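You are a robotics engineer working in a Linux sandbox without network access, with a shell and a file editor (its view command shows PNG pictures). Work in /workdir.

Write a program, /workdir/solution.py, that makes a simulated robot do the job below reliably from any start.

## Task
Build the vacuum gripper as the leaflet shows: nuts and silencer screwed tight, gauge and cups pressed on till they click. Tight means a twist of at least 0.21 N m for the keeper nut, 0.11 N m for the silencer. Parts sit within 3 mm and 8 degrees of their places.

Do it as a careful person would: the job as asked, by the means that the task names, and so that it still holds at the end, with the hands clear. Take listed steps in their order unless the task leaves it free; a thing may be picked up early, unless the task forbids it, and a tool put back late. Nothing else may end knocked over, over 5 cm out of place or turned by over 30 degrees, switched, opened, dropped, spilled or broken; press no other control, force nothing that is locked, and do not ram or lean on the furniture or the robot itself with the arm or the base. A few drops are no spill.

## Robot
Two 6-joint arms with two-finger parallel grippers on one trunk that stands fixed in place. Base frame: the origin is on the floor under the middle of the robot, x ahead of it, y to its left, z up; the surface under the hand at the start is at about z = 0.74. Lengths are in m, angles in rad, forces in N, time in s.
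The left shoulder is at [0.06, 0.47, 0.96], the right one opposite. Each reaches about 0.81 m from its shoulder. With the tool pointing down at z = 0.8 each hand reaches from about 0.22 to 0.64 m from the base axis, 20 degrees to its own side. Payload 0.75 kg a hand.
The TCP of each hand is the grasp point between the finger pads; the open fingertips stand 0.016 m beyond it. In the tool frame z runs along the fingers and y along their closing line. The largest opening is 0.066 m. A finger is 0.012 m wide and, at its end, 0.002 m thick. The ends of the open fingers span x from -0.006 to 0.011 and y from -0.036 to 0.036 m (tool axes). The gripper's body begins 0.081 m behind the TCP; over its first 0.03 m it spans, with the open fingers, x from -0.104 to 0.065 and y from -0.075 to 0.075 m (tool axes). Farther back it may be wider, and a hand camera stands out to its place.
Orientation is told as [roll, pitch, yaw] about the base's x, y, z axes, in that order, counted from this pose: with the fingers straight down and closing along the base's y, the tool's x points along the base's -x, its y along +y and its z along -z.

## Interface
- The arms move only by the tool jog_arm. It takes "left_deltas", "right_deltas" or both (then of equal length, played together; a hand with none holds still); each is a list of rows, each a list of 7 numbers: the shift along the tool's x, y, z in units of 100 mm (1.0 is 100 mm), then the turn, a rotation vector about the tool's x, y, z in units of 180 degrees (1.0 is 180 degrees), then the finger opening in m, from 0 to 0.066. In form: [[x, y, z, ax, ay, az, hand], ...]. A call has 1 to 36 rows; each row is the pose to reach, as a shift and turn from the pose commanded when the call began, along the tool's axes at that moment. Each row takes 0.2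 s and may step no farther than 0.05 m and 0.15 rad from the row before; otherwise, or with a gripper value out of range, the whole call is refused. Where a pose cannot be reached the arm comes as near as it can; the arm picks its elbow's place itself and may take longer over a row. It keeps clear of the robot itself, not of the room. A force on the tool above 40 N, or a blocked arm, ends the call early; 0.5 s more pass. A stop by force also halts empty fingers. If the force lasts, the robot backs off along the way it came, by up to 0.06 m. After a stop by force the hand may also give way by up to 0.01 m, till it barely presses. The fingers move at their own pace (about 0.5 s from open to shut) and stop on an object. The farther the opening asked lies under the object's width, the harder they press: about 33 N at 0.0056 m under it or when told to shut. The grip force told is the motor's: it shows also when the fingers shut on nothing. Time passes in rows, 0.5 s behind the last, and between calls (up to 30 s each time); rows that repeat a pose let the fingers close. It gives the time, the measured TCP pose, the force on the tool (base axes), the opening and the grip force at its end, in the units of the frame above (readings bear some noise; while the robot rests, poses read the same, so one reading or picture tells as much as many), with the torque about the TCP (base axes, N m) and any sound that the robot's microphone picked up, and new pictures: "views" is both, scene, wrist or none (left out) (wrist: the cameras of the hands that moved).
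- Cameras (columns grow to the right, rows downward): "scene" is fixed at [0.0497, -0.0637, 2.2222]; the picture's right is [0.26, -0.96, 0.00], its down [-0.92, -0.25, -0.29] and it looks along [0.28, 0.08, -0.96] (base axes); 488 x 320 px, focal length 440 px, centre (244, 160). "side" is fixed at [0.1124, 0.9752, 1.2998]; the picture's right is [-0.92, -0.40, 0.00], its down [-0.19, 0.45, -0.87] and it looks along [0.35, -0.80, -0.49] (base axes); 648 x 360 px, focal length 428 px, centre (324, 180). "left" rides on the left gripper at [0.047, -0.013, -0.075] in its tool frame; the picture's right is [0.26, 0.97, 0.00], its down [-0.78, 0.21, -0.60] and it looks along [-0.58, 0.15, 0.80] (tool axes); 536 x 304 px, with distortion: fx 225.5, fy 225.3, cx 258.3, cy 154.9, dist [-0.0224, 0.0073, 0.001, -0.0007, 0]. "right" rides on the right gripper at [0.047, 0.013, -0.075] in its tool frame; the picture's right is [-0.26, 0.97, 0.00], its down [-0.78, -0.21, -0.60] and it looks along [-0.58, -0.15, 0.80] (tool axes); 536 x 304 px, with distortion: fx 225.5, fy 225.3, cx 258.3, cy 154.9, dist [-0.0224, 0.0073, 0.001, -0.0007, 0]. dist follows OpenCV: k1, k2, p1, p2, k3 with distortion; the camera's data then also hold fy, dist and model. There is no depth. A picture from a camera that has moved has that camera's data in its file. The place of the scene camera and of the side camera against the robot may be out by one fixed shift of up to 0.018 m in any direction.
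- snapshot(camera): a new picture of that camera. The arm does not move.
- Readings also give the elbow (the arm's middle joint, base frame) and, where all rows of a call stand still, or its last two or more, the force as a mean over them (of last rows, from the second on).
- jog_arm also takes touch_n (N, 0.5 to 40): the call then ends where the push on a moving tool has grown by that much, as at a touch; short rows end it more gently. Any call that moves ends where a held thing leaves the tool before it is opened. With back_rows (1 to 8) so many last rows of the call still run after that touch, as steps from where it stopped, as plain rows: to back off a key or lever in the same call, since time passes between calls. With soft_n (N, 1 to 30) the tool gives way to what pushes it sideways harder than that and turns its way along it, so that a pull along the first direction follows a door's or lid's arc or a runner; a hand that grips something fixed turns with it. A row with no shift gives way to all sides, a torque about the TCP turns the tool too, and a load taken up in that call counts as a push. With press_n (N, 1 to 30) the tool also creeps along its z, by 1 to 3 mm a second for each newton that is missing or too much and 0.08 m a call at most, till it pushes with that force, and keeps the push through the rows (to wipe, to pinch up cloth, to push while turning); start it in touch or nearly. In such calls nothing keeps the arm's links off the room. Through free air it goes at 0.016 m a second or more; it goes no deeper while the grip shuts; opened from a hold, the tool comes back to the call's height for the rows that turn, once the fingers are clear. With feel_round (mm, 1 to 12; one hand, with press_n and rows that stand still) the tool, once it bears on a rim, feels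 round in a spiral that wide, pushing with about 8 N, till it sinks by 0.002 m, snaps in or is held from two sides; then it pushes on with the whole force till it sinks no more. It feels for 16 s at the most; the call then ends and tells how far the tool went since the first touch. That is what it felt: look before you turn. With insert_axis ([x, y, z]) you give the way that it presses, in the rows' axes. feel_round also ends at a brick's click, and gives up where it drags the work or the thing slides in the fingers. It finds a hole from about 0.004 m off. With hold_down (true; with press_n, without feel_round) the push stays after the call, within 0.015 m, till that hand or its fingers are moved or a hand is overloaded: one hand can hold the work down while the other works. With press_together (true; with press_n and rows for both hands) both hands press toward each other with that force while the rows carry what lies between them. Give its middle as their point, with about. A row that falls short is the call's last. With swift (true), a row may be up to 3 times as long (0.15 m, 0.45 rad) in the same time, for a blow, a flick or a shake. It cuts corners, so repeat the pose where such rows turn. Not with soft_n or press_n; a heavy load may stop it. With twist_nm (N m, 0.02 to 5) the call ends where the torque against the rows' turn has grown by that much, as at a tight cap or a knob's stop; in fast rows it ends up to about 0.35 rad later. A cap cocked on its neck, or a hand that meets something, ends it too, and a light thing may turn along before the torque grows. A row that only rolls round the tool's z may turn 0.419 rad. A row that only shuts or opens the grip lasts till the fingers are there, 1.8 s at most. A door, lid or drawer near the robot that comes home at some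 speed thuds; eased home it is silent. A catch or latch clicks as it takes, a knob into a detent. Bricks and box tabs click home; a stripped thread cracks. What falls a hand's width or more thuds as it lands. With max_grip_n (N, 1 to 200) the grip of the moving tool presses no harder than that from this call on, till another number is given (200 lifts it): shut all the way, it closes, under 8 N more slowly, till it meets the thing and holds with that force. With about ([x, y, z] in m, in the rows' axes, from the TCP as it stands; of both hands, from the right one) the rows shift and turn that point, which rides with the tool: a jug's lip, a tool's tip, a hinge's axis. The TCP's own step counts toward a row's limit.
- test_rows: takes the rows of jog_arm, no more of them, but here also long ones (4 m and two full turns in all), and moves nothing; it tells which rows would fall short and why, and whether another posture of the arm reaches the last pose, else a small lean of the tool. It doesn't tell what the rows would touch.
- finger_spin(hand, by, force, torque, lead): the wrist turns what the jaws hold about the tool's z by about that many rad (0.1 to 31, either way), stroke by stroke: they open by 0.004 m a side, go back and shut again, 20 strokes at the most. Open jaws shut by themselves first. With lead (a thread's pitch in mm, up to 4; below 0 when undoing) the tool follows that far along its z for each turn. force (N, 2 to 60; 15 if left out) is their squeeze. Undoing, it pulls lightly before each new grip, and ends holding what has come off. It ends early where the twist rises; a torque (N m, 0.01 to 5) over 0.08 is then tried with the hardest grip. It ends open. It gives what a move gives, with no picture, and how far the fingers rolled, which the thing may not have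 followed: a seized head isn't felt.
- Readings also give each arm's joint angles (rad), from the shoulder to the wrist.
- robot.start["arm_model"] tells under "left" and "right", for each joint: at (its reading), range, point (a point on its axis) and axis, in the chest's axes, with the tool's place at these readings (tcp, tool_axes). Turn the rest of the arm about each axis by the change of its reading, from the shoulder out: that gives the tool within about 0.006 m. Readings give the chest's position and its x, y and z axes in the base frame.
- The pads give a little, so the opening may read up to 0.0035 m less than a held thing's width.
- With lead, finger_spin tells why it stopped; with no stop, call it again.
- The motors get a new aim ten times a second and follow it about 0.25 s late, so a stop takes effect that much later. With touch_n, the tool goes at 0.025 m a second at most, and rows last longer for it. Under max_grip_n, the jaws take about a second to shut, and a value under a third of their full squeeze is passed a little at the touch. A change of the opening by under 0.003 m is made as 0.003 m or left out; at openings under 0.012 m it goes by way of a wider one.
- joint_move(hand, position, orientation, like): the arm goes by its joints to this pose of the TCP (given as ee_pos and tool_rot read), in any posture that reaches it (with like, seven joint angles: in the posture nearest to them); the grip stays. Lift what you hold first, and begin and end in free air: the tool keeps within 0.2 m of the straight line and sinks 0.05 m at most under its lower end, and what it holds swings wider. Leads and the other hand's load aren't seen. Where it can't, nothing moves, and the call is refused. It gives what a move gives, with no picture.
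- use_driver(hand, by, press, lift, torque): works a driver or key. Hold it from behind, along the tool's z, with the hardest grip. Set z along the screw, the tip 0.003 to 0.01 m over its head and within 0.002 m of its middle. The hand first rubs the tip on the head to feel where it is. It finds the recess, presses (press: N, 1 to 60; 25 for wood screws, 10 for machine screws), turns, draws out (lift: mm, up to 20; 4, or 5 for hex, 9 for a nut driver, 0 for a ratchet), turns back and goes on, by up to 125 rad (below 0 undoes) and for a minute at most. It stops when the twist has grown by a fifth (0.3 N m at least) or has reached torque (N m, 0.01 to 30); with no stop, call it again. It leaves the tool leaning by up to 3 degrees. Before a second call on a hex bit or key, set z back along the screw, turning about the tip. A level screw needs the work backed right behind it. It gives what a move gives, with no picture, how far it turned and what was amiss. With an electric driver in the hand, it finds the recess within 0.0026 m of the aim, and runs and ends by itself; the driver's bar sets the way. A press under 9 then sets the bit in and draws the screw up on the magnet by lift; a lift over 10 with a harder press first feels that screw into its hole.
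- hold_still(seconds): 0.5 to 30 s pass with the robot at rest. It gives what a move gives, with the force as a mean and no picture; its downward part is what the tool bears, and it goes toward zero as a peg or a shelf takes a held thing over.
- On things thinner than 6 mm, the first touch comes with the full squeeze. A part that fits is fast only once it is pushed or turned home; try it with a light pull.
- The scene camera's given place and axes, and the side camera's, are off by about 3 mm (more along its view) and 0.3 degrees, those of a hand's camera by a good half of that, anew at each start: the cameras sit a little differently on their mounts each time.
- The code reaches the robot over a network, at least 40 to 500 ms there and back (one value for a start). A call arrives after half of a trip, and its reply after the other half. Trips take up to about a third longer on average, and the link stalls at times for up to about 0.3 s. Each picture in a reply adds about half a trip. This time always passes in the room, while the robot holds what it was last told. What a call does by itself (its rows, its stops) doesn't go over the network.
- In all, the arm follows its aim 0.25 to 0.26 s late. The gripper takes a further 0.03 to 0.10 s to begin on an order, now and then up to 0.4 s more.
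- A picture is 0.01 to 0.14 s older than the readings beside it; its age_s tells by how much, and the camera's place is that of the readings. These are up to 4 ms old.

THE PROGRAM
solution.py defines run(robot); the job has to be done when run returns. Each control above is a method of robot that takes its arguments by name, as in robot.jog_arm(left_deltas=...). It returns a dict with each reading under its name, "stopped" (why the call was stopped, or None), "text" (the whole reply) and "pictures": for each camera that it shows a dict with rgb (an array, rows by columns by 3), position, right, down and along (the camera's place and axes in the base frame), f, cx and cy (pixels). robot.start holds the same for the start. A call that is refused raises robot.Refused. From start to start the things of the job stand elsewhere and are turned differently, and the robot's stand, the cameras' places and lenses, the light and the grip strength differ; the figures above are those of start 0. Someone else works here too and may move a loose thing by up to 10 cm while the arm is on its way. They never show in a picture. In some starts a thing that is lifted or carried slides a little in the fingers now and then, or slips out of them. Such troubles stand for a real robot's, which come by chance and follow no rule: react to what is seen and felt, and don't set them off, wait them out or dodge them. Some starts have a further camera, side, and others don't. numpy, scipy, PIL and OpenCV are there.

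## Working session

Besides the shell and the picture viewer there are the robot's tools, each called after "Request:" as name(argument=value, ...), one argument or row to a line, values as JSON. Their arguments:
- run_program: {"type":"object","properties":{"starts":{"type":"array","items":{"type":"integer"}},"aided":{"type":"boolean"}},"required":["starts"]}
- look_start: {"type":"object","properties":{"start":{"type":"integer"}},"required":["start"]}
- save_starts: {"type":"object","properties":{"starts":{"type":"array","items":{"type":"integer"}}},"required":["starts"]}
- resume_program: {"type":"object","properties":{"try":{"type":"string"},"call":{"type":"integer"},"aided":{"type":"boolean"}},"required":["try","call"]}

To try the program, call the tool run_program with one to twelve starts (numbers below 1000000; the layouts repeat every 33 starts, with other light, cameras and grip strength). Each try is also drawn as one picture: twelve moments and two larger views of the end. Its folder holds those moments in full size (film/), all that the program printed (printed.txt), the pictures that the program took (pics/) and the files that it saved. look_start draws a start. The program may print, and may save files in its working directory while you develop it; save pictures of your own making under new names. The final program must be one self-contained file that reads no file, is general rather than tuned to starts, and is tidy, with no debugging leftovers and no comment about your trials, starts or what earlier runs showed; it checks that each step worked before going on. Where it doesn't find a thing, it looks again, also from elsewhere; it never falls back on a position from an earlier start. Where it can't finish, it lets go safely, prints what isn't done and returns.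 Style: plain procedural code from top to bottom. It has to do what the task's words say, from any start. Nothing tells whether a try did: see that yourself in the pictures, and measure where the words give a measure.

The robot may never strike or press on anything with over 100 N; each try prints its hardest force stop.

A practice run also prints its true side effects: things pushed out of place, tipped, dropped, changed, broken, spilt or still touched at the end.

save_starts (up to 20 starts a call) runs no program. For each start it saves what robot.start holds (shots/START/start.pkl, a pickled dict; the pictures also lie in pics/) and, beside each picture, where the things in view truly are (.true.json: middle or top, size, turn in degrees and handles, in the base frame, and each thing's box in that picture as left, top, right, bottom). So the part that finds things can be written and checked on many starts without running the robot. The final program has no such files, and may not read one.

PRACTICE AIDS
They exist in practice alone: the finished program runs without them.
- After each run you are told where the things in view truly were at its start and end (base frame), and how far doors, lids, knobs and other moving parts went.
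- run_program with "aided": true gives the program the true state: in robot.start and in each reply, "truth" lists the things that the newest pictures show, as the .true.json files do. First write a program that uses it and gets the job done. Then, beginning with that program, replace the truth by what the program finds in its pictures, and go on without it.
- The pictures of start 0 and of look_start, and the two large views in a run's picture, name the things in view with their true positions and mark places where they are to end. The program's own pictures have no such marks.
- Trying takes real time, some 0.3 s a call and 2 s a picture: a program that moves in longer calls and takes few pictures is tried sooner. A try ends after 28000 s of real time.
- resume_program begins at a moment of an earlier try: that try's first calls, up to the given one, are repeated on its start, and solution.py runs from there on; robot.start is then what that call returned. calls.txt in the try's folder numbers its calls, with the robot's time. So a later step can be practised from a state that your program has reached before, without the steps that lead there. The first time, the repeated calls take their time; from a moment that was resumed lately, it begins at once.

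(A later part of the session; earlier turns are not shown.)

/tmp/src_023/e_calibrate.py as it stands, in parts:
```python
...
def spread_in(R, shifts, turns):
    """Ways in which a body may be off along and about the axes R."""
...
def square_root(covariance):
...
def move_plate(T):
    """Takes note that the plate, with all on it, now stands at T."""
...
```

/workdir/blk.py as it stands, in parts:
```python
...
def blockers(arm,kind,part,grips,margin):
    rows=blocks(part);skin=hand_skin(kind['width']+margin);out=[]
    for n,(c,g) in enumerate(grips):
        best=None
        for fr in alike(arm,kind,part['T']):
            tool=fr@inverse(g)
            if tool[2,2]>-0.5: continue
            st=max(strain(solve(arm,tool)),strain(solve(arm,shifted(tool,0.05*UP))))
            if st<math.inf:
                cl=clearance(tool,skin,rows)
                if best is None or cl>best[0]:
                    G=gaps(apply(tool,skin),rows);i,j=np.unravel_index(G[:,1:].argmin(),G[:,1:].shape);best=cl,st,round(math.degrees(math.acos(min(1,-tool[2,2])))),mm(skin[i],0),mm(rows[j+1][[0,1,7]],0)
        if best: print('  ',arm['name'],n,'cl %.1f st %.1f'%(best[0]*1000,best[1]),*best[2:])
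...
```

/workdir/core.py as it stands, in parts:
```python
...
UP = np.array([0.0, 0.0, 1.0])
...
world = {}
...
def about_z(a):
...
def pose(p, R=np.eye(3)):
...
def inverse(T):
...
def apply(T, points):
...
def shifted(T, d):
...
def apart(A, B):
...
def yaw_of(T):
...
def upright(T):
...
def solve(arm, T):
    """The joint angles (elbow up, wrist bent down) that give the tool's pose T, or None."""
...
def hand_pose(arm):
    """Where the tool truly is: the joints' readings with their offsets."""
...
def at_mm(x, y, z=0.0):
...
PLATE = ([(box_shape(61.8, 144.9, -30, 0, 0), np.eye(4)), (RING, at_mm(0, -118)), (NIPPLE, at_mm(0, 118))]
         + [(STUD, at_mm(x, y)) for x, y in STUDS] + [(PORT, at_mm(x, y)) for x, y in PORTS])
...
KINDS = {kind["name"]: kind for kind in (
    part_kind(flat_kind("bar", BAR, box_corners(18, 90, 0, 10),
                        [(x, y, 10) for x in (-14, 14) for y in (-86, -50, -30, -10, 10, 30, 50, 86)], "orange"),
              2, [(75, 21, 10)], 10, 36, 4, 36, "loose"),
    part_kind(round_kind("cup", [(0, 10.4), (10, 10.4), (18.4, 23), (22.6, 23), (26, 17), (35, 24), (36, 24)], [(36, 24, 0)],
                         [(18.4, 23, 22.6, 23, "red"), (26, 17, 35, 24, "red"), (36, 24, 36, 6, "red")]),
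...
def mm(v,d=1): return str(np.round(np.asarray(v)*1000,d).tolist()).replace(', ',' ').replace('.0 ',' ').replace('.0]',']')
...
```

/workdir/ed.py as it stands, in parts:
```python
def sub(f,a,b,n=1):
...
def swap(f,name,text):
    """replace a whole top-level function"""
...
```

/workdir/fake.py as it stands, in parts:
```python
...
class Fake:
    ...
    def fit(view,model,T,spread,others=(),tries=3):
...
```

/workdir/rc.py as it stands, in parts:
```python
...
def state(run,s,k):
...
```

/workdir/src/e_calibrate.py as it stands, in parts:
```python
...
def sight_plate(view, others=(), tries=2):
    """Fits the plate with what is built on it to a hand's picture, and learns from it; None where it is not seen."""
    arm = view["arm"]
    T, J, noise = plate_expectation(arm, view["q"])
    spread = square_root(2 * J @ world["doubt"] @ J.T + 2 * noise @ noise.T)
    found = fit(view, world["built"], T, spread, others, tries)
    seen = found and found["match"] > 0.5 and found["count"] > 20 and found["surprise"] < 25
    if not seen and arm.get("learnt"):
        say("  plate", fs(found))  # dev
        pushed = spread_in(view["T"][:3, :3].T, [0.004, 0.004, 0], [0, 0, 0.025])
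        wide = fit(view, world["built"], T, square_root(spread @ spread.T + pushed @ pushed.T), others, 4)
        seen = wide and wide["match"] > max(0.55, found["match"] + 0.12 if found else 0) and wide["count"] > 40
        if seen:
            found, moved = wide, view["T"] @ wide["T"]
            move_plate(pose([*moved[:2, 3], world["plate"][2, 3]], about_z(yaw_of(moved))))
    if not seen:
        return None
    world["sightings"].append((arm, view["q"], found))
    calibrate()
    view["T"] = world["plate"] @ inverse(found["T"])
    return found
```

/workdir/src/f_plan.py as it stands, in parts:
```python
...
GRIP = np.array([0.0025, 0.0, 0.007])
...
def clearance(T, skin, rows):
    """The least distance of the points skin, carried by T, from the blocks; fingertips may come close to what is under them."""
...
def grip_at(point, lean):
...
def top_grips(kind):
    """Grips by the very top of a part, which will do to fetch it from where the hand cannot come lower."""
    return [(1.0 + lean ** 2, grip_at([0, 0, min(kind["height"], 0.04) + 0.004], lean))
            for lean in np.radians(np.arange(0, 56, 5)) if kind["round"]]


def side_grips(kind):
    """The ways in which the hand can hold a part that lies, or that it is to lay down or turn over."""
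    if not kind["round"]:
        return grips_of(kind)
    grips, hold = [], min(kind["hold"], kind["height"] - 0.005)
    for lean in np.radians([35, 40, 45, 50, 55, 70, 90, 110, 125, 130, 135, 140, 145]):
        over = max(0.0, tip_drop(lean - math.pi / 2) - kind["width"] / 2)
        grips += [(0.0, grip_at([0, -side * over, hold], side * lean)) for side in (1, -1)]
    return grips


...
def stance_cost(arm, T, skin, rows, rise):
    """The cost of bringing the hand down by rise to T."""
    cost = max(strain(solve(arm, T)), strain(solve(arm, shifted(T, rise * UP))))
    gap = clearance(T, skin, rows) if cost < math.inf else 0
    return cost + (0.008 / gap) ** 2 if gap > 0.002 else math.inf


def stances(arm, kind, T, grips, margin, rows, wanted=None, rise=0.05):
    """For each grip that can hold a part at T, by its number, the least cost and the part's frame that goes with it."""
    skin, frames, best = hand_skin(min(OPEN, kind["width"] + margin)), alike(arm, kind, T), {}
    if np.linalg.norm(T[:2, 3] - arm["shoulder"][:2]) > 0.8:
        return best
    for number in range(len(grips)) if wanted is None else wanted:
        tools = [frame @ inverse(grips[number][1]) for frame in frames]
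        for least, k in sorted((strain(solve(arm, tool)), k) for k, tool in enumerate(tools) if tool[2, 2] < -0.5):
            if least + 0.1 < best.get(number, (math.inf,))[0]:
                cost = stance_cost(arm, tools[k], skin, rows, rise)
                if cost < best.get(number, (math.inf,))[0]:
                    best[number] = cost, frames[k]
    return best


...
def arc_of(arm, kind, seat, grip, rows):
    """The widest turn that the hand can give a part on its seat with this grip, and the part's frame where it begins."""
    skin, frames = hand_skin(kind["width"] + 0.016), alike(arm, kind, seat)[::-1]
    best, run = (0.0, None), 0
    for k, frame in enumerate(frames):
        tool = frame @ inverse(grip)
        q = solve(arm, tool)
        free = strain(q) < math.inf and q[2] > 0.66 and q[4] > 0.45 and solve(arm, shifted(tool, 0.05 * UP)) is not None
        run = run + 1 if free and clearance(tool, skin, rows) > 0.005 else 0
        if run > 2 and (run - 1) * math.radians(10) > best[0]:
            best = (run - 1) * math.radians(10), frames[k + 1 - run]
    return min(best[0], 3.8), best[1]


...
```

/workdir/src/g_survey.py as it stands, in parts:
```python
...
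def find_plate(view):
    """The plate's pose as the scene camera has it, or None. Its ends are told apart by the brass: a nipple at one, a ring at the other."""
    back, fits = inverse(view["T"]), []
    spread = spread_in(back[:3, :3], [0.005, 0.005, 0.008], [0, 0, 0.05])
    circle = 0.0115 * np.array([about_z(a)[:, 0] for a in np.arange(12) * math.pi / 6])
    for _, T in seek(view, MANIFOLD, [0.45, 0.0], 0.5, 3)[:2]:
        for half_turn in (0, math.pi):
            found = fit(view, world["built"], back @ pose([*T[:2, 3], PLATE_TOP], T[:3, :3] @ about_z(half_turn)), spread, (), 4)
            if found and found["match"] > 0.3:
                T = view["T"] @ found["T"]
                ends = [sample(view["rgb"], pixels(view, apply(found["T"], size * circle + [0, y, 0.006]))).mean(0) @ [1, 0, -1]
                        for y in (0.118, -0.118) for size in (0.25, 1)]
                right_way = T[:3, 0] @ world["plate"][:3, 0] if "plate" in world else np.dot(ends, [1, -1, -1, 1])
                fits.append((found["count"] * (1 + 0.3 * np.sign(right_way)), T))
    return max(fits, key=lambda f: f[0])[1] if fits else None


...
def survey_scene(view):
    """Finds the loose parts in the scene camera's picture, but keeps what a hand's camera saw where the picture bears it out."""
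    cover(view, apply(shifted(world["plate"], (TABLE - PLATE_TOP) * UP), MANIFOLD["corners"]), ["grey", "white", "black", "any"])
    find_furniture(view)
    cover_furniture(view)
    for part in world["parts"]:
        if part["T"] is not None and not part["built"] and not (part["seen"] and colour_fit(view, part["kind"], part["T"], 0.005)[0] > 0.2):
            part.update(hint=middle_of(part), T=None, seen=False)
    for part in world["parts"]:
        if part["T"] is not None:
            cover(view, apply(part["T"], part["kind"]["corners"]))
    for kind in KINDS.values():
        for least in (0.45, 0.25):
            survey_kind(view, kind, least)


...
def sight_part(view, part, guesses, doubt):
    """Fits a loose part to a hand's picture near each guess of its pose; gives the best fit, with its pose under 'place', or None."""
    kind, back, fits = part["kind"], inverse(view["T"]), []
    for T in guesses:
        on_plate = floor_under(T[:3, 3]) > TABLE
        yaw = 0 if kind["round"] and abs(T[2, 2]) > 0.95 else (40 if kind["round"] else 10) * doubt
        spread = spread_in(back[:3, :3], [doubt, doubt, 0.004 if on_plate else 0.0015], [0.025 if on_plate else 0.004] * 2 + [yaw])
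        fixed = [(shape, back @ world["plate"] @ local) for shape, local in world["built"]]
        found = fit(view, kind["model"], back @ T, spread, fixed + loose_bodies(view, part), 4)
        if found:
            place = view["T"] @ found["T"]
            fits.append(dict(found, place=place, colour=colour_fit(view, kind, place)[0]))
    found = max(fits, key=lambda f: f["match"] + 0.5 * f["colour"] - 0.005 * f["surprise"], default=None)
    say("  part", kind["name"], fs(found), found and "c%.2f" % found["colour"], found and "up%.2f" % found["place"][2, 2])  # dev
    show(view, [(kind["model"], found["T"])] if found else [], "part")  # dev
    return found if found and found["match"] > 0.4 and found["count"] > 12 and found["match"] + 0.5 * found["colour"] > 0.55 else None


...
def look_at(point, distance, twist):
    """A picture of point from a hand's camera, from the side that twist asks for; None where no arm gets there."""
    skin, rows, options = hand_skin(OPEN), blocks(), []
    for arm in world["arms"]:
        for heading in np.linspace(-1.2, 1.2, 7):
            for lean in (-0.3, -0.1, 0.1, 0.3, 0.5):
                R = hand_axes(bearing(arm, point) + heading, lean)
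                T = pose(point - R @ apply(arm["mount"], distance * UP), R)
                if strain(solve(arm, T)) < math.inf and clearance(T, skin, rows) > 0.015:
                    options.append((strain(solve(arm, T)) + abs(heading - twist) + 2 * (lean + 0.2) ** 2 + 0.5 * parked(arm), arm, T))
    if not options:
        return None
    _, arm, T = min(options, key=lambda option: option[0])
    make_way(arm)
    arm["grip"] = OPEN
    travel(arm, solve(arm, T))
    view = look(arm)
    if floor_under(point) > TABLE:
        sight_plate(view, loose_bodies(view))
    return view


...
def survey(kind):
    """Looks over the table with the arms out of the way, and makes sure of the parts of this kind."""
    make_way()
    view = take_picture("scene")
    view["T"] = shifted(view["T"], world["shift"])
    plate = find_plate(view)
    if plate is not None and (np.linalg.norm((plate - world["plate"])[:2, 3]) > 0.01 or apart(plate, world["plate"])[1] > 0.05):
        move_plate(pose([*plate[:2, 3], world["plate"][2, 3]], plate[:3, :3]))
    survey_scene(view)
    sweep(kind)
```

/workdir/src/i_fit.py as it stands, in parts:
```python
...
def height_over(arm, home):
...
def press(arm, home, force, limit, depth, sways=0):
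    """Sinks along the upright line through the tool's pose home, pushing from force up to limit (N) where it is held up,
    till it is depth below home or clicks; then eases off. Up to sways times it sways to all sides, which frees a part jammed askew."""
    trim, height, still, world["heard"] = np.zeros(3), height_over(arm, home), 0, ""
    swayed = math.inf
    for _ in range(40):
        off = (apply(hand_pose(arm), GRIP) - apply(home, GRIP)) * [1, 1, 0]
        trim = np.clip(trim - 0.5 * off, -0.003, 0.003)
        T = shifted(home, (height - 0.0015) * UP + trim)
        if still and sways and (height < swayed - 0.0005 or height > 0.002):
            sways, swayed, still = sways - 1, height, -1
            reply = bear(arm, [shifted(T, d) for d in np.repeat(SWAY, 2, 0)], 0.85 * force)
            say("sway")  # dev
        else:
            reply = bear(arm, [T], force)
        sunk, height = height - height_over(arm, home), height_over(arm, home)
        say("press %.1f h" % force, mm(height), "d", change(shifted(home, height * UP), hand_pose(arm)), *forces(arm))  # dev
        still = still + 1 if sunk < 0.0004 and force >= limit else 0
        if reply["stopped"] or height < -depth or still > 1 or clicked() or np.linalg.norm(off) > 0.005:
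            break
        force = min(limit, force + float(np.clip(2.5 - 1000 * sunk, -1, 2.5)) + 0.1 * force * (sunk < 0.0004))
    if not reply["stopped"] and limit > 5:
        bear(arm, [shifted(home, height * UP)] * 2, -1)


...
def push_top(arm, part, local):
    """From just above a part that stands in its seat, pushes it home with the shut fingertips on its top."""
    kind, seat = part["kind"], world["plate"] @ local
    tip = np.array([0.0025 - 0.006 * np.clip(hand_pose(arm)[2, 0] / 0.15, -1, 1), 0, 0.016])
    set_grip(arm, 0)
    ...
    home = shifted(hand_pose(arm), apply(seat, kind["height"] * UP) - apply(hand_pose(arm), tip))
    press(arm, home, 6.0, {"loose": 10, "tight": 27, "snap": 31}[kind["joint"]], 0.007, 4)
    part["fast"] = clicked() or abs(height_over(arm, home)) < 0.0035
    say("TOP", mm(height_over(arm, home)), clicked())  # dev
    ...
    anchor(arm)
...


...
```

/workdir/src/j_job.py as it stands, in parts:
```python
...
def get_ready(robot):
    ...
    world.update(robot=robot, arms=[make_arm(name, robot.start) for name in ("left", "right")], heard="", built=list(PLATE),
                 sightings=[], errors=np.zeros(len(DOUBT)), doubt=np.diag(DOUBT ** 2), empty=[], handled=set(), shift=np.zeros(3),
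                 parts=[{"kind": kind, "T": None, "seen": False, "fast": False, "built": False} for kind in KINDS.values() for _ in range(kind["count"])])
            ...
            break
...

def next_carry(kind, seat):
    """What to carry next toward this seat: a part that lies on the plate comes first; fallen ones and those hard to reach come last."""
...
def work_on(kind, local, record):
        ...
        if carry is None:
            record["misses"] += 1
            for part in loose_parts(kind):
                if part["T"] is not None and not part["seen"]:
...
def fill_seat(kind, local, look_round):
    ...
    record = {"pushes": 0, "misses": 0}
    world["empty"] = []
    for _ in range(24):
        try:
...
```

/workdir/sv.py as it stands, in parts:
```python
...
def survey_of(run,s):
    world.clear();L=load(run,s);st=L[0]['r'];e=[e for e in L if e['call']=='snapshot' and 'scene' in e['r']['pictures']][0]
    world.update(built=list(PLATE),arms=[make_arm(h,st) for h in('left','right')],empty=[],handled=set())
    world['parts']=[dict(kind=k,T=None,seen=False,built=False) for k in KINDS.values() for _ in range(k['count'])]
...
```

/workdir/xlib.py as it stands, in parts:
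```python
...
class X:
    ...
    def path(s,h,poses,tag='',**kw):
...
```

View /workdir/runs/025_start156/film.png

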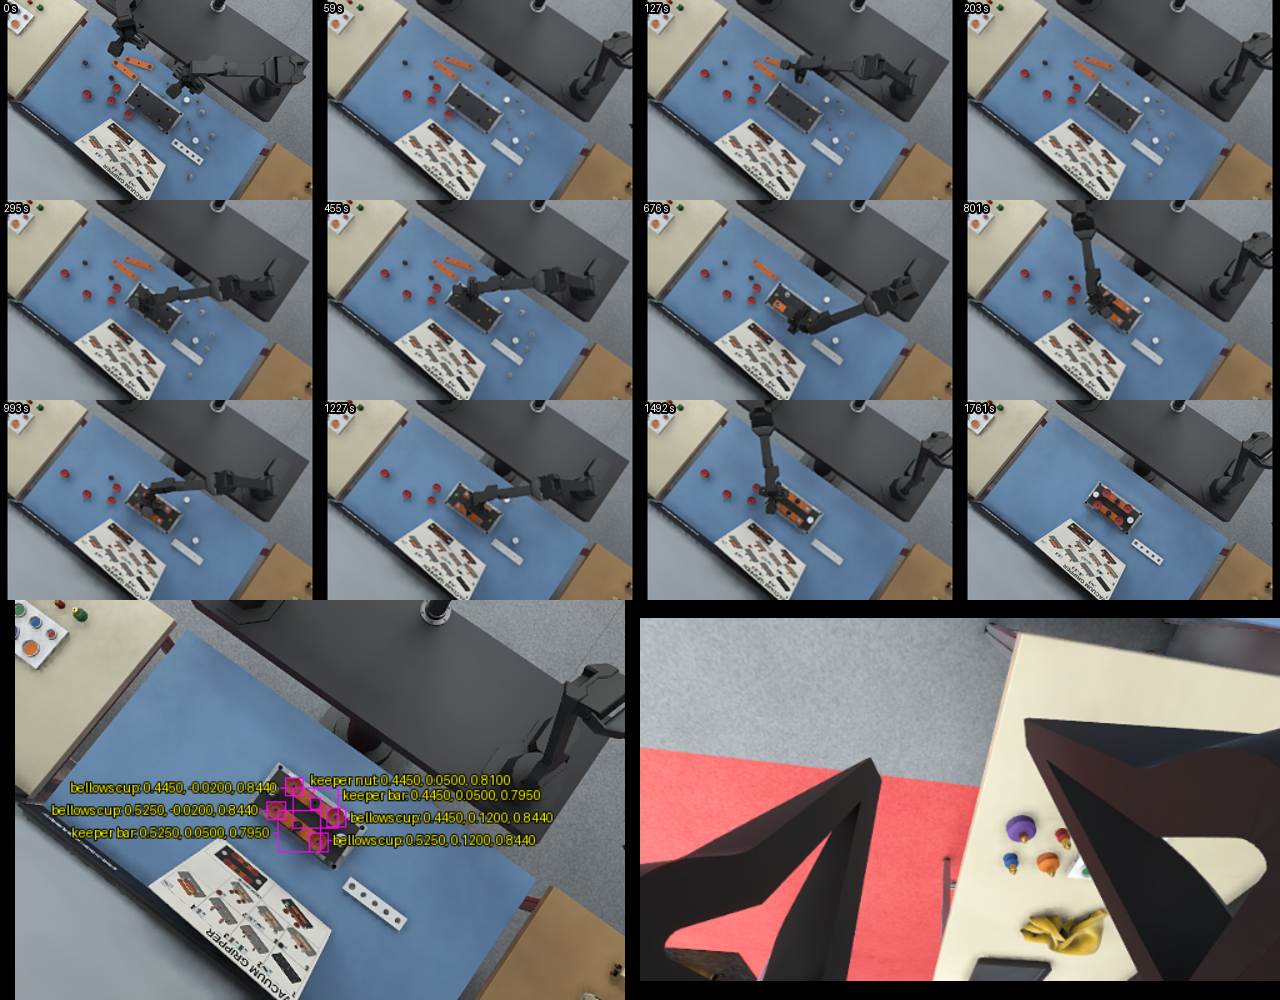

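```bash
cd /workdir; cat > /tmp/e3.py <<'E'
import sys,re;sys.path.insert(0,'/workdir')
from ed import *
# press
sub('i_fit.py','''        off = (apply(hand_pose(arm), GRIP) - apply(home, GRIP)) * [1, 1, 0]
        trim = np.clip(trim - 0.5 * off, -0.003, 0.003)
''','''        trim = np.clip(trim - 0.5 * off, -0.003, 0.003)
''')
sub('i_fit.py','''    swayed = math.inf
''','''    swayed, off = math.inf, (apply(hand_pose(arm), GRIP) - apply(home, GRIP)) * [1, 1, 0]
''')
sub('i_fit.py','''        sunk, height = height - height_over(arm, home), height_over(arm, home)
''','''        sunk, height = height - height_over(arm, home), height_over(arm, home)
        off = (apply(hand_pose(arm), GRIP) - apply(home, GRIP)) * [1, 1, 0]
''')
sub('i_fit.py','np.linalg.norm(off) > 0.005:','np.linalg.norm(off) > (0.005 if force > 9 else 0.008):')
sub('i_fit.py','press(arm, home, 6.0, {','press(arm, home, 4.0, {')
# plate stays
s=open('/workdir/src/e_calibrate.py').read();s=re.sub(r'def move_plate.*?\n\n\n','',s,flags=re.S);open('/workdir/src/e_calibrate.py','w').write(s)
sub('e_calibrate.py','''        pushed = spread_in(view["T"][:3, :3].T, [0.004, 0.004, 0], [0, 0, 0.025])
        wide = fit(view, world["built"], T, square_root(spread @ spread.T + pushed @ pushed.T), others, 4)
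        seen = wide and wide["match"] > max(0.55, found["match"] + 0.12 if found else 0) and wide["count"] > 40
        if seen:
            found, moved = wide, view["T"] @ wide["T"]
            move_plate(pose([*moved[:2, 3], world["plate"][2, 3]], about_z(yaw_of(moved))))
''','''        more = spread_in(view["T"][:3, :3].T, [0.004, 0.004, 0.002], [0.01, 0.01, 0.025])
        found = fit(view, world["built"], T, square_root(spread @ spread.T + more @ more.T), others, 4)
        seen = found and found["match"] > 0.55 and found["count"] > 40
''')
sub('g_survey.py','''    plate = find_plate(view)
    if plate is not None and (np.linalg.norm((plate - world["plate"])[:2, 3]) > 0.01 or apart(plate, world["plate"])[1] > 0.05):
        move_plate(pose([*plate[:2, 3], world["plate"][2, 3]], plate[:3, :3]))
''','')
sub('g_survey.py','''                right_way = T[:3, 0] @ world["plate"][:3, 0] if "plate" in world else np.dot(ends, [1, -1, -1, 1])
                fits.append((found["count"] * (1 + 0.3 * np.sign(right_way)), T))''','''                fits.append((found["count"] * (1 + 0.3 * np.sign(np.dot(ends, [1, -1, -1, 1]))), T))''')
sub('g_survey.py','fit(view, world["built"], back @ pose(','fit(view, PLATE, back @ pose(')
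# doubtful scene finds
sub('g_survey.py','''        for least in (0.45, 0.25):
''','''        for least in (0.45, 0.25) if sum(other is kind for other, _ in world["empty"]) < 2 else (0.75,):
''')
sub('g_survey.py','''    return found if found and found["match"] > 0.4 and found["count"] > 12 and found["match"] + 0.5 * found["colour"] > 0.55 else None
''','''    least = 0.45 if found and upright(found["place"]) else 0.52
    return found if found and found["match"] > least and found["count"] > 12 and found["match"] + 0.5 * found["colour"] > 0.6 else None
''')
# reach
swap('f_plan.py','strain','''
def strain(arm, T):
    """How awkward the posture is that gives the tool's pose T; infinite where it is out of bounds."""
    q = solve(arm, T)
    if q is None or not (0.48 < q[2] < 2.8 and 0.2 < q[4] < 2.1 and abs(q[3]) < 1.4 and abs(q[5]) < 2.7 and q[1] - arm["offsets"][1] < 1.228):
        return math.inf
    edge = max(0.0, 0.62 - q[2], q[1] - 1.13, 0.32 - q[4])
    return 2 * max(0.0, 1.0 - q[2]) + 12 * edge + 0.4 * q[3] ** 2 + 0.05 * q[5] ** 2 + max(0.0, 0.6 - q[4])
''')
sub('f_plan.py','max(strain(solve(arm, T)), strain(solve(arm, shifted(T, rise * UP))))','max(strain(arm, T), strain(arm, shifted(T, rise * UP)))')
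sub('f_plan.py','strain(solve(arm, tool))','strain(arm, tool)')
sub('f_plan.py','free = strain(q) < math.inf','free = strain(arm, tool) < math.inf')
sub('g_survey.py','strain(solve(arm, T))','strain(arm, T)',0)
sub('f_plan.py','gap = clearance(T, skin, rows) if cost','gap = clearance(T, skin, rows) + world["leeway"] if cost')
sub('f_plan.py','for lean in np.radians(np.arange(0, 56, 5)) if kind','for lean in np.radians([*range(0, 35, 5), *np.arange(35, 56, 2.5)]) if kind')
sub('f_plan.py','''        grips += [(0.0, grip_at([0, -side * over, hold], side * lean)) for side in (1, -1)]''','''        along = hold if abs(math.cos(lean)) > 0.5 else min(hold, 0.5 * kind["height"]) if kind["even"] else hold
        grips += [(0.0, grip_at([0, -side * over, along], side * lean)) for side in (1, -1)]''')
sub('f_plan.py','along = hold if abs(math.cos(lean)) > 0.5 else min(hold, 0.5 * kind["height"]) if kind["even"] else hold','along = kind["height"] / 2 if kind["even"] and abs(math.cos(lean)) < 0.5 else hold')
sub('j_job.py','empty=[], handled=set(), shift','empty=[], handled=set(), leeway=0.0, shift')
sub('j_job.py','''    world["empty"] = []
''','''    world["empty"], world["leeway"] = [], 0.0
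''')
sub('j_job.py','''            record["misses"] += 1
''','''            world["leeway"] = 0.002 * min(record["misses"], 3)
            record["misses"] += 1
''')
sub('/workdir/sv.py','empty=[],handled=set()','empty=[],handled=set(),leeway=0.0')
sub('/workdir/blk.py','max(strain(solve(arm,tool)),strain(solve(arm,shifted(tool,0.05*UP))))','max(strain(arm,tool),strain(arm,shifted(tool,0.05*UP)))')
E
python /tmp/e3.py && python build.py && grep -n "find_plate\|move_plate" fake.py; cat > /tmp/t.py <<'E'
import sys;sys.path.insert(0,'/workdir')
from rc import *
for s,k in((149,251),(152,286),(152,26)):
  for lee in (0,0.002):
    state('025',s,k);kind=KINDS['filter'];world['leeway']=lee;t=time.time()
    c=next_carry(kind,world['plate']@at_mm(-40,-70,-14))
    print(s,k,lee,c and (c['part']['kind']['name'],c['arm']['name'],c['final'],round(c['cost'],1),round(math.degrees(math.acos(min(1,-(c['from']@inverse(c['grip']))[2,2])))),mm(c['from'][:3,3],0),mm(c['to'][:3,3],0),c['to'][2,2]),time.time()-t)
E
python /tmp/t.py
```

```text
60:    core.survey_scene=survey_scene;fp=core.find_plate;core.find_plate=lambda v:None if world['sightings'] else fp(v)
149 251 0 ('filter', 'left', True, np.float64(0.8), 15, '[451 166 772]', '[449 26 772]', np.float64(1.0)) 0.7648978233337402
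149 251 0.002 ('filter', 'left', True, np.float64(0.6), 15, '[451 166 772]', '[449 26 772]', np.float64(1.0)) 0.4328172206878662
152 286 0 None 2.6065621376037598
152 286 0.002 ('filter', 'left', False, np.float64(9.2), 40, '[615 3 740]', '[480 500 740]', np.float64(1.0)) 0.8070154190063477
152 26 0 ('filter', 'left', False, np.float64(6.2), 43, '[615 3 740]', '[520 460 740]', np.float64(1.0)) 1.7218995094299316
152 26 0.002 ('filter', 'left', False, np.float64(5.0), 43, '[615 3 740]', '[520 460 740]', np.float64(1.0)) 1.9441068172454834
```

```bash
cd /workdir && ls && wc -l src/*.py && cat solution.py && cat build.py && cat dev.py
```

```text
__pycache__
blk.py
build.py
bundle.py
cal1.py
cal2.py
cal3.py
cal4.py
cal5.py
cal6.py
cal7.py
col1.py
col2.py
colours.pkl
core.py
dev.py
dev1.py
ds.py
ed.py
ev.py
exp.py
fake.py
geo.py
hooks.py
kin.py
mont.py
obs.py
peek.py
pics
pl.py
plates.pkl
plot.py
q.py
rc.py
rep.py
runs
sh.py
shots
smoke.sh
sol_dev.py
solution.py
src
start0
sv.py
up.py
v
vis.py
xlib.py
   180 src/a_base.py
   141 src/b_shapes.py
   210 src/c_edges.py
    99 src/ca_colour.py
   125 src/d_motion.py
    91 src/e_calibrate.py
   389 src/f_plan.py
   208 src/g_survey.py
   164 src/h_handle.py
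   223 src/i_fit.py
   151 src/j_job.py
  1981 total
import sys
sys.path.insert(0,'/workdir')
from dev import dev_run
def run(robot): dev_run(robot,real=11000)
import glob,sys
def build(dst='/workdir/core.py'):
    s='\n\n'.join(open(f).read().rstrip('\n')+'\n' for f in sorted(glob.glob('/workdir/src/*.py')))
    if dst.endswith('core.py'): s+='\n\n'+open('/workdir/hooks.py').read()
    else: s=''.join(l for l in s.splitlines(True) if not l.rstrip().endswith('# dev'))
    open(dst,'w').write(s)
if __name__=='__main__': build(*sys.argv[1:])
"""development helpers: logging robot"""
from core import *
import core,pickle,time
class Enough(BaseException): pass
class Logged:
    def __init__(s,robot,sim=1e9,real=1e9,built=99):
        s.r=robot;s.start=robot.start;s.Refused=robot.Refused;s.f=open('log.pkl','wb');s.n=0;s.tag='';s.put('start',{},robot.start);s.lim=sim,real,built;s.t0=time.time();s.last=robot.start;s.t=0
    def put(s,name,kw,r):
        st={a['name']:dict({k:np.copy(a[k]) for k in('command','way','offsets','mount')},held=a['held'] and a['held']['kind']['name'],inhand=a.get('in hand')) for a in world.get('arms',[])}
        parts=[(p['kind']['name'],p['T'],p['seen'],p['built'],p.get('fast')) for p in world.get('parts',[])]
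        pickle.dump(dict(n=s.n,call=name,kw=kw,r=r,tag=s.tag,arms=st,plate=world.get('plate'),parts=parts,errors=world.get('errors'),guess=world.get('plate guess'),doubt=world.get('doubt') if name=='snapshot' else None),s.f);s.f.flush();s.n+=1
    def __getattr__(s,name):
        def call(**kw):
            if s.t>s.lim[0] or time.time()-s.t0>s.lim[1] or sum(p['built'] for p in world.get('parts',[]))>=s.lim[2]: raise Enough
            r=getattr(s.r,name)(**kw);s.put(name,kw,r);s.last=r;s.t=r.get('time_s',s.t);return r
        return call
def dev_run(robot,**kw):
    R=Logged(robot,**kw)
    try: core.run(R)
    except Enough: print('cut')
    except Exception as e:
        import traceback;say(traceback.format_exc());print('CRASH',repr(e),traceback.extract_tb(e.__traceback__)[-1].name)
    print('built',sum(p['built'] for p in world.get('parts',[])),'sim %.0f real %.0f calls %d'%(R.t,time.time()-R.t0,R.n))
def load(run,s):
    out=[]
    with open(f'/workdir/runs/{run}_start{s}/log.pkl','rb') as f:
        while True:
            try: out.append(pickle.load(f))
            except Exception: return out
```

```bash
cd /workdir && cat src/a_base.py src/b_shapes.py
```

```text
import math

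import cv2
import numpy as np
from scipy.spatial.transform import Rotation

UP = np.array([0.0, 0.0, 1.0])
DOWN = np.diag([-1.0, 1.0, -1.0])
JOINTS = [0, 1, 3, 4, 5, 6]
TABLE = 0.74
OPEN = 0.066
STIFFNESS = np.array([100, 265, 235, 72, 72, 30])

world = {}


class Trouble(Exception):
    """A step went otherwise than planned."""


# ---------------------------------------------------------------- geometry

def unit(v):
    return v / (np.linalg.norm(v, axis=-1, keepdims=True) + 1e-12)


def turn(vector):
    return cv2.Rodrigues(np.asarray(vector, float))[0]


def turn_vector(R):
    return Rotation.from_matrix(R).as_rotvec()


def about_y(a):
    c, s = math.cos(a), math.sin(a)
    return np.array([[c, 0, s], [0, 1, 0], [-s, 0, c]])


def about_z(a):
    c, s = math.cos(a), math.sin(a)
    return np.array([[c, -s, 0], [s, c, 0], [0, 0, 1]])


def pose(p, R=np.eye(3)):
    T = np.eye(4)
    T[:3, :3], T[:3, 3] = R, p
    return T


def inverse(T):
    return pose(-T[:3, :3].T @ T[:3, 3], T[:3, :3].T)


def apply(T, points):
    return np.asarray(points) @ T[:3, :3].T + T[:3, 3]


def shifted(T, d):
    return pose(T[:3, 3] + d, T[:3, :3])


def nudged(T, d, centre):
    """T shifted by d[:3] and turned by d[3:] about centre."""
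    R = turn(d[3:])
    return pose(R @ (T[:3, 3] - centre) + centre + d[:3], R @ T[:3, :3])


def apart(A, B):
    return np.linalg.norm(A[:3, 3] - B[:3, 3]), np.linalg.norm(turn_vector(A[:3, :3].T @ B[:3, :3]))


def wrap(a):
    return (a + math.pi) % (2 * math.pi) - math.pi


def yaw_of(T):
    return math.atan2(T[1, 0], T[0, 0])


def upright(T):
    return T[2, 2] > 0.95


def hand_axes(heading, lean):
    """Fingers closing level and leaning by lean from straight down toward heading."""
    return about_z(heading) @ about_y(-lean) @ DOWN


# -------------------------------------------------------------- kinematics

def make_arm(name, start):
    model = start["arm_model"][name]
    points = np.array(model["point"]) + np.round(start["chest position"], 3)
    at = np.array(model["at"])[JOINTS]
    sign = float(np.sign(model["axis"][0][2]))
    upper = (about_z(sign * at[0]) @ about_y(at[1])).T @ (points[3] - points[1])
    arm = {
        "name": name, "sign": sign, "side": float(np.sign(points[1][1])), "shoulder": points[1], "upper": upper * [1, 0, 1],
        "fore": np.linalg.norm(points[5] - points[3]),
        "tool": np.linalg.norm(np.array(model["tcp"]) - model["point"][5]),
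        "range": np.array(model["range"])[JOINTS],
        "q": at, "way": np.zeros(6), "grip": OPEN, "opening": OPEN, "held": None, "hold": 0.0,
        "offsets": np.zeros(6), "slot": slice(4, 16) if name == "left" else slice(16, 28),
    }
    arm["command"] = at - lag(at, arm["way"])
    picture = start["pictures"][name]
    arm["mount"] = arm["given mount"] = inverse(read_pose(arm, start)) @ camera_pose(picture)
    return arm


def read_pose(arm, reply):
    R = Rotation.from_euler("xyz", reply[arm["name"] + "_tool_rot"]).as_matrix() @ DOWN
    return pose(reply[arm["name"] + "_ee_pos"], R)


def camera_pose(picture):
    axes = np.array([picture["right"], picture["down"], picture["along"]], float).T
    return pose(picture["position"], Rotation.from_matrix(axes).as_matrix())


def chain(arm, q):
    """The tool's pose and each joint's axis and a point on it."""
    s = arm["sign"]
    R0 = about_z(s * q[0])
    elbow = arm["shoulder"] + R0 @ about_y(q[1]) @ arm["upper"]
    R2 = R0 @ about_y(q[1] + q[2])
    wrist = elbow + arm["fore"] * R2[:, 2]
    R4 = R2 @ about_z(s * q[3]) @ about_y(q[4])
    R = R4 @ about_z(s * q[5])
    axes = np.array([s * UP, R0[:, 1], R0[:, 1], s * R2[:, 2], R4[:, 1], s * R[:, 2]])
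    points = np.array([arm["shoulder"], arm["shoulder"], elbow, wrist, wrist, wrist])
    return pose(wrist + arm["tool"] * R[:, 2], R), axes, points


def forward(arm, q):
    return chain(arm, q)[0]


def jacobian(arm, q, point=None):
    T, axes, points = chain(arm, q)
    return np.vstack([np.cross(axes, (T[:3, 3] if point is None else point) - points).T, axes.T])


def solve(arm, T):
    """The joint angles (elbow up, wrist bent down) that give the tool's pose T, or None."""
    s = arm["sign"]
    x, y, z = T[:3, 3] - arm["tool"] * T[:3, 2] - arm["shoulder"]
    a, b = math.hypot(arm["upper"][0], arm["upper"][2]), arm["fore"]
    crank = math.atan2(arm["upper"][0], arm["upper"][2])
    c = (x * x + y * y + z * z - a * a - b * b) / (2 * a * b)
    if abs(c) > 1:
        return None
    bend = math.acos(c)
    waist = math.atan2(y, x)
    shoulder = math.atan2(math.hypot(x, y), z) - math.atan2(b * math.sin(bend), a + b * c) - crank
    W = (about_z(waist) @ about_y(shoulder + bend + crank)).T @ T[:3, :3]
    return np.array([s * waist, shoulder, bend + crank, s * math.atan2(W[1, 2], W[0, 2]),
                     math.acos(min(1.0, max(-1.0, W[2, 2]))), s * math.atan2(W[2, 1], -W[2, 0])])


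def hand_pose(arm):
    """Where the tool truly is: the joints' readings with their offsets."""
    return forward(arm, arm["q"] + arm["offsets"])


def friction(q):
    return np.array([0.0026, 0.005 + 0.58 * sag(q)[1], 0.0075, 0.0025, 0.0045, 0.0035])


def sag(q):
    tip = math.sin(q[1] + q[2]) * math.cos(q[4]) + math.cos(q[1] + q[2]) * math.sin(q[4]) * math.cos(q[3])
    return np.array([0, 0.02 * math.sin(q[1]) + 0.008 * math.cos(q[1]) + 0.01 * math.sin(q[1] + q[2]) + 0.002 * tip,
                     0.008 * math.sin(q[1] + q[2]), -0.007 * math.sin(q[1] + q[2]) * math.sin(q[4]) * math.sin(q[3]),
                     0.007 * (math.cos(q[1] + q[2]) * math.sin(q[4]) + math.sin(q[1] + q[2]) * math.cos(q[4]) * math.cos(q[3])), 0])


def lag(q, way):
    """How far each joint rests from its command after last moving the way given."""
    return sag(q) - 0.9 * way * friction(q)
# ------------------------------------------------- shapes of the parts, in mm

def turned_shape(profile, marks=(), contrast=0):
    """A round body from its (height, radius) profile. Its outline shows as edges, and so do the circles marks,
    given as (height, radius, contrast); contrast is 1 where it is brighter outside, -1 where darker, 0 for either."""
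    corners = np.array(profile, float).reshape(-1, 2) / 1000
    marks = {(z / 1000, r / 1000): sign for z, r, sign in marks}
    shape = {"square": False, "slices": np.zeros((0, 3)), "lines": [], "rings": [], "walls": []}
    if len(corners):
        z, r = corners.T
        heights = np.unique(np.concatenate([z, np.arange(z[0], z[-1], 0.001)]))
        radii = np.maximum(np.interp(heights - 1e-7, z, r), np.interp(heights + 1e-7, z, r))
        shape["slices"] = np.column_stack([heights, radii, radii])
        sides = np.diff(np.vstack([(z[0], 0), corners, (z[-1], 0)]), axis=0)
        normals = unit(sides * [1, -1])
        for corner, below, above in zip(map(tuple, corners), normals, normals[1:]):
            if corner in marks or below[0] * above[1] > below[1] * above[0]:
                shape["rings"].append((*corner, marks.get(corner, contrast), below, above, corner in marks))
                marks.pop(corner, None)
        shape["walls"] = [(*a, *b, contrast) for a, b in zip(corners, corners[1:]) if b[0] - a[0] > 0.0035]
    shape["rings"] += [(*corner, sign, (0, 1), (0, 1), True) for corner, sign in marks.items()]
    return shape


def box_shape(half_x, half_y, low, high, contrast=None):
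    """A box whose top outline shows as edges, unless contrast is None."""
    x, y, z = half_x / 1000, half_y / 1000, high / 1000
    heights = np.linspace(low, high, 6) / 1000
    lines = [((s * x, -y, z), (s * x, y, z), (s, 0, 0), contrast) for s in (-1, 1)]
    lines += [((-x, s * y, z), (x, s * y, z), (0, s, 0), contrast) for s in (-1, 1)]
    return {"square": True, "slices": np.array([(h, x, y) for h in heights]), "rings": [], "walls": [],
            "lines": [] if contrast is None else lines}


def at_mm(x, y, z=0.0):
    return pose(np.array([x, y, z]) / 1000)


BLADE = np.array([(8, 0, 18), (-3, 0, 18), (8, 3, 18), (-3, 3, 18), (23, 2, -40), (24, 20, -40),
                  (-18, 0, -40), (-25, 0, -75), (24, 2, -66), (24, 30, -60), (-25, 30, -75)]) / 1000
KNUCKLE = np.array([(x, y, z) for y in (4, 42) for x, z in ((25, -47), (31, -52), (34, -60), (31, -70), (0, -75), (10, -50))]) / 1000

PLATE_TOP = 0.787
PORT = turned_shape([], [(0, 7.9, 1)])
STUD = turned_shape([(0, 4), (20, 4), (21, 3)], [(0, 4, -1), (21, 3, 0)], -1)
RING = turned_shape([(0, 12.5), (5.5, 12.5)], [(5.5, 12.5, -1), (5.5, 9.6, 1)])
NIPPLE = turned_shape([(9.5, 4.9), (12.5, 4.9)], [(12.5, 4.9, -1)], -1)
PORTS = [(x, y) for x in (40, -40) for y in (70, -70)]
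STUDS = [(40, 0), (-40, 0)]
PLATE = ([(box_shape(61.8, 144.9, -30, 0, 0), np.eye(4)), (RING, at_mm(0, -118)), (NIPPLE, at_mm(0, 118))]
         + [(STUD, at_mm(x, y)) for x, y in STUDS] + [(PORT, at_mm(x, y)) for x, y in PORTS])
HOLE = np.array([0.0, 0.07, 0.0])
BAR = ([(box_shape(18, 90, 0, 10, 0), np.eye(4)), (turned_shape([], [(10, 4.65, 0)]), np.eye(4))]
       + [(turned_shape([], [(10, 12.3, 0)]), at_mm(0, y)) for y in (70, -70)])

# Each material's colours against the table's, as logarithms (red over green, blue over green, brightness), and their spreads.
MATERIALS = {
    "table": [(0, 0, -0.15, 0.03, 0.03, 0.35)],
    "grey": [(0.15, -0.11, -0.15, 0.05, 0.05, 0.35)],
    "white": [(0.23, -0.22, 0.45, 0.05, 0.05, 0.22)],
    "black": [(0.2, -0.15, -1.05, 0.08, 0.08, 0.22), (0.02, 0, -1.3, 0.08, 0.06, 0.2), (0.11, -0.075, -0.7, 0.05, 0.04, 0.17)],
    "blue": [(-0.38, 0.3, -0.8, 0.12, 0.09, 0.3)],
    "bronze": [(0.5, -0.62, -0.28, 0.08, 0.14, 0.2), (0.36, -0.45, -0.65, 0.09, 0.14, 0.25)],
    "orange": [(0.82, -0.82, -0.15, 0.1, 0.14, 0.3), (0.64, -0.5, 0.08, 0.08, 0.08, 0.15)],
    "green": [(-0.45, -0.58, -0.2, 0.17, 0.17, 0.4)],
    "red": [(0.75, -0.14, -0.75, 0.22, 0.1, 0.4)],
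}
SHADE = {name: number for number, name in enumerate([*MATERIALS, "any"])}


def box_corners(half_x, half_y, low, high):
    return np.array([(x, y, z) for x in (-half_x, half_x) for y in (-half_y, half_y) for z in (low, high)]) / 1000


def flat_kind(name, model, corners, points, material):
    """A thing known by the colour of its level top at these points."""
    paint = np.array([(*np.array(point) / 1000, 0, 0, 1, SHADE[material]) for point in points])
    return {"name": name, "model": model, "corners": corners, "paint": paint, "round": False, "even": False,
            "rests": [pose(np.zeros(3), about_z(a)) for a in np.radians(np.arange(0, 180, 7.5))]}


def round_kind(name, profile, marks, bands):
    """A turned part. bands give its colours as (height, radius, height, radius, material); it rests on any wide face of its hull."""
    ring = [about_z(a) for a in np.radians(np.arange(0, 360, 30))]
    paint = []
    for z0, r0, z1, r1, material in bands:
        n = max(1, round(math.hypot(z1 - z0, r1 - r0) / 6))
        for z, r in np.linspace((z0, r0), (z1, r1), 2 * n + 1)[1::2]:
            paint += [(*R @ (r, 0, z) / 1000, *R @ (z1 - z0, 0, r0 - r1) * r / n, SHADE[material]) for R in ring]
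    corners = np.array([R @ (r, 0, z) / 1000 for z, r in profile for R in ring])
    height = profile[-1][0]
    even = profile == [(round(height - z, 1), r) for z, r in profile[::-1]]
    hull = cv2.convexHull(np.float32([(side * r, z) for z, r in profile for side in (1, -1)]))[:, 0]
    rests = [np.eye(4)]
    for dr, dz in np.roll(hull, -1, 0) - hull:
        if math.hypot(dr, dz) > 12 and (dz > 0 or (dz == 0 and dr < 0 and not even)):
            tilt = about_y(math.atan2(dz, dr))
            rest = pose(-tilt[:, 2] * [height / 2000, 0, 0] - UP * (corners @ tilt[2]).min(), tilt)
            rests += [pose(np.zeros(3), about_z(a)) @ rest for a in np.radians(np.arange(0, (180 if even else 360) if dz else 1, 20))]
    return {"name": name, "model": [(turned_shape(profile, marks), np.eye(4))], "corners": corners, "paint": np.array(paint),
            "round": True, "even": even, "rests": rests}


def part_kind(kind, count, steps, hold, width, seat, entry, joint):
    """steps: (half length, radius, top) of the upright blocks that enclose it; hold: the height at which it is gripped;
    seat: the height of its foot over the plate when it is home; entry: how far above that it first meets its mate."""
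    return dict(kind, count=count, steps=np.array(steps) / 1000, height=steps[-1][2] / 1000, hold=hold / 1000, width=width / 1000,
                seat=seat, entry=entry / 1000, joint=joint)


MANIFOLD = flat_kind("manifold", PLATE, np.vstack([box_corners(79, 165, 0, 10), box_corners(62, 145, 47, 47)]),
                     [(x, y, 20) for x in (-70, -25, 25, 70) for y in (-155, -100, -35, 35, 100, 155)], "any")
RAIL = flat_kind("rail", [], box_corners(20, 100, 0, 22), [(x, y, 22) for x in (-13, 13) for y in range(-95, 96, 19)], "grey")
KINDS = {kind["name"]: kind for kind in (
    part_kind(flat_kind("bar", BAR, box_corners(18, 90, 0, 10),
                        [(x, y, 10) for x in (-14, 14) for y in (-86, -50, -30, -10, 10, 30, 50, 86)], "orange"),
              2, [(75, 21, 10)], 10, 36, 4, 36, "loose"),
    part_kind(round_kind("cup", [(0, 10.4), (10, 10.4), (18.4, 23), (22.6, 23), (26, 17), (35, 24), (36, 24)], [(36, 24, 0)],
                         [(18.4, 23, 22.6, 23, "red"), (26, 17, 35, 24, "red"), (36, 24, 36, 6, "red")]),
              4, [(0, 24, 36)], 28, 47, 40, 10, "snap"),
    part_kind(round_kind("cartridge", [(0, 7.9), (1.2, 9), (30.8, 9), (32, 7.9)], [(32, 7.9, 0)],
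                         [(0, 0, 0, 8, "green"), (1, 9, 31, 9, "green"), (32, 8, 32, 0, "green")]),
              1, [(0, 9, 32)], 31, 18, -14, 19.5, "tight"),
    part_kind(round_kind("nut", [(0, 8.5), (7.4, 8.5), (7.4, 14.5), (21, 14.5)], [(21, 14.5, 0), (21, 4.2, 1)],
                         [(7.4, 9, 7.4, 14.5, "black"), (7.4, 14.5, 21, 14.5, "black"), (21, 14.5, 21, 0, "black")]),
              2, [(0, 15, 21)], 17, 29, 13.5, 7.5, "thread"),
    part_kind(round_kind("gauge", [(0, 11), (12.7, 11), (12.7, 19), (25.6, 19), (27.5, 17.2)], [(27.5, 17.2, -1)],
                         [(12.7, 12, 12.7, 19, "blue"), (12.7, 19, 25.6, 19, "blue"), (27.5, 16, 27.5, 3, "white")]),
              1, [(0, 19, 27.5)], 21, 37.5, 3, 10, "snap"),
    part_kind(round_kind("silencer", [(0, 16.8), (19.5, 16.8), (19.5, 16.5), (35.4, 16.5), (37.5, 14.4)], [],
                         [(0, 12, 0, 16.8, "grey"), (0, 16.8, 35.4, 16.5, "grey"), (37.5, 15, 37.5, 0, "white")]),
              1, [(0, 17, 37.5)], 28, 33, 0.5, 21, "thread"),
    part_kind(round_kind("filter", [(0, 6), (1, 7), (29, 7), (30, 6)], [(30, 6, 0)],
                         [(0, 0, 0, 6, "bronze"), (1, 7, 29, 7, "bronze"), (30, 6, 30, 0, "bronze")]),
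              4, [(0, 7, 30)], 29, 14, -14, 14, "tight"),
    part_kind(round_kind("stem", [(0, 15), (3, 15), (3, 11), (38.5, 11), (40, 9.5), (40, 5), (49, 5), (50, 3.8)],
                         [(3, 15, 0), (38.5, 11, 0), (50, 3.8, 0)],
                         [(0, 8, 0, 15, "grey"), (3, 15, 3, 11, "grey"), (3, 11, 38.5, 11, "grey"), (40, 11, 40, 0, "grey")]),
              4, [(0, 15, 3), (0, 11, 40), (0, 6, 50)], 30, 22, 0, 17, "loose"))}
STEPS = [("cartridge", [(0, -118)]), ("filter", PORTS), ("stem", PORTS), ("bar", STUDS), ("nut", STUDS),
         ("gauge", [(0, 118)]), ("silencer", [(0, -118)]), ("cup", PORTS)]
```

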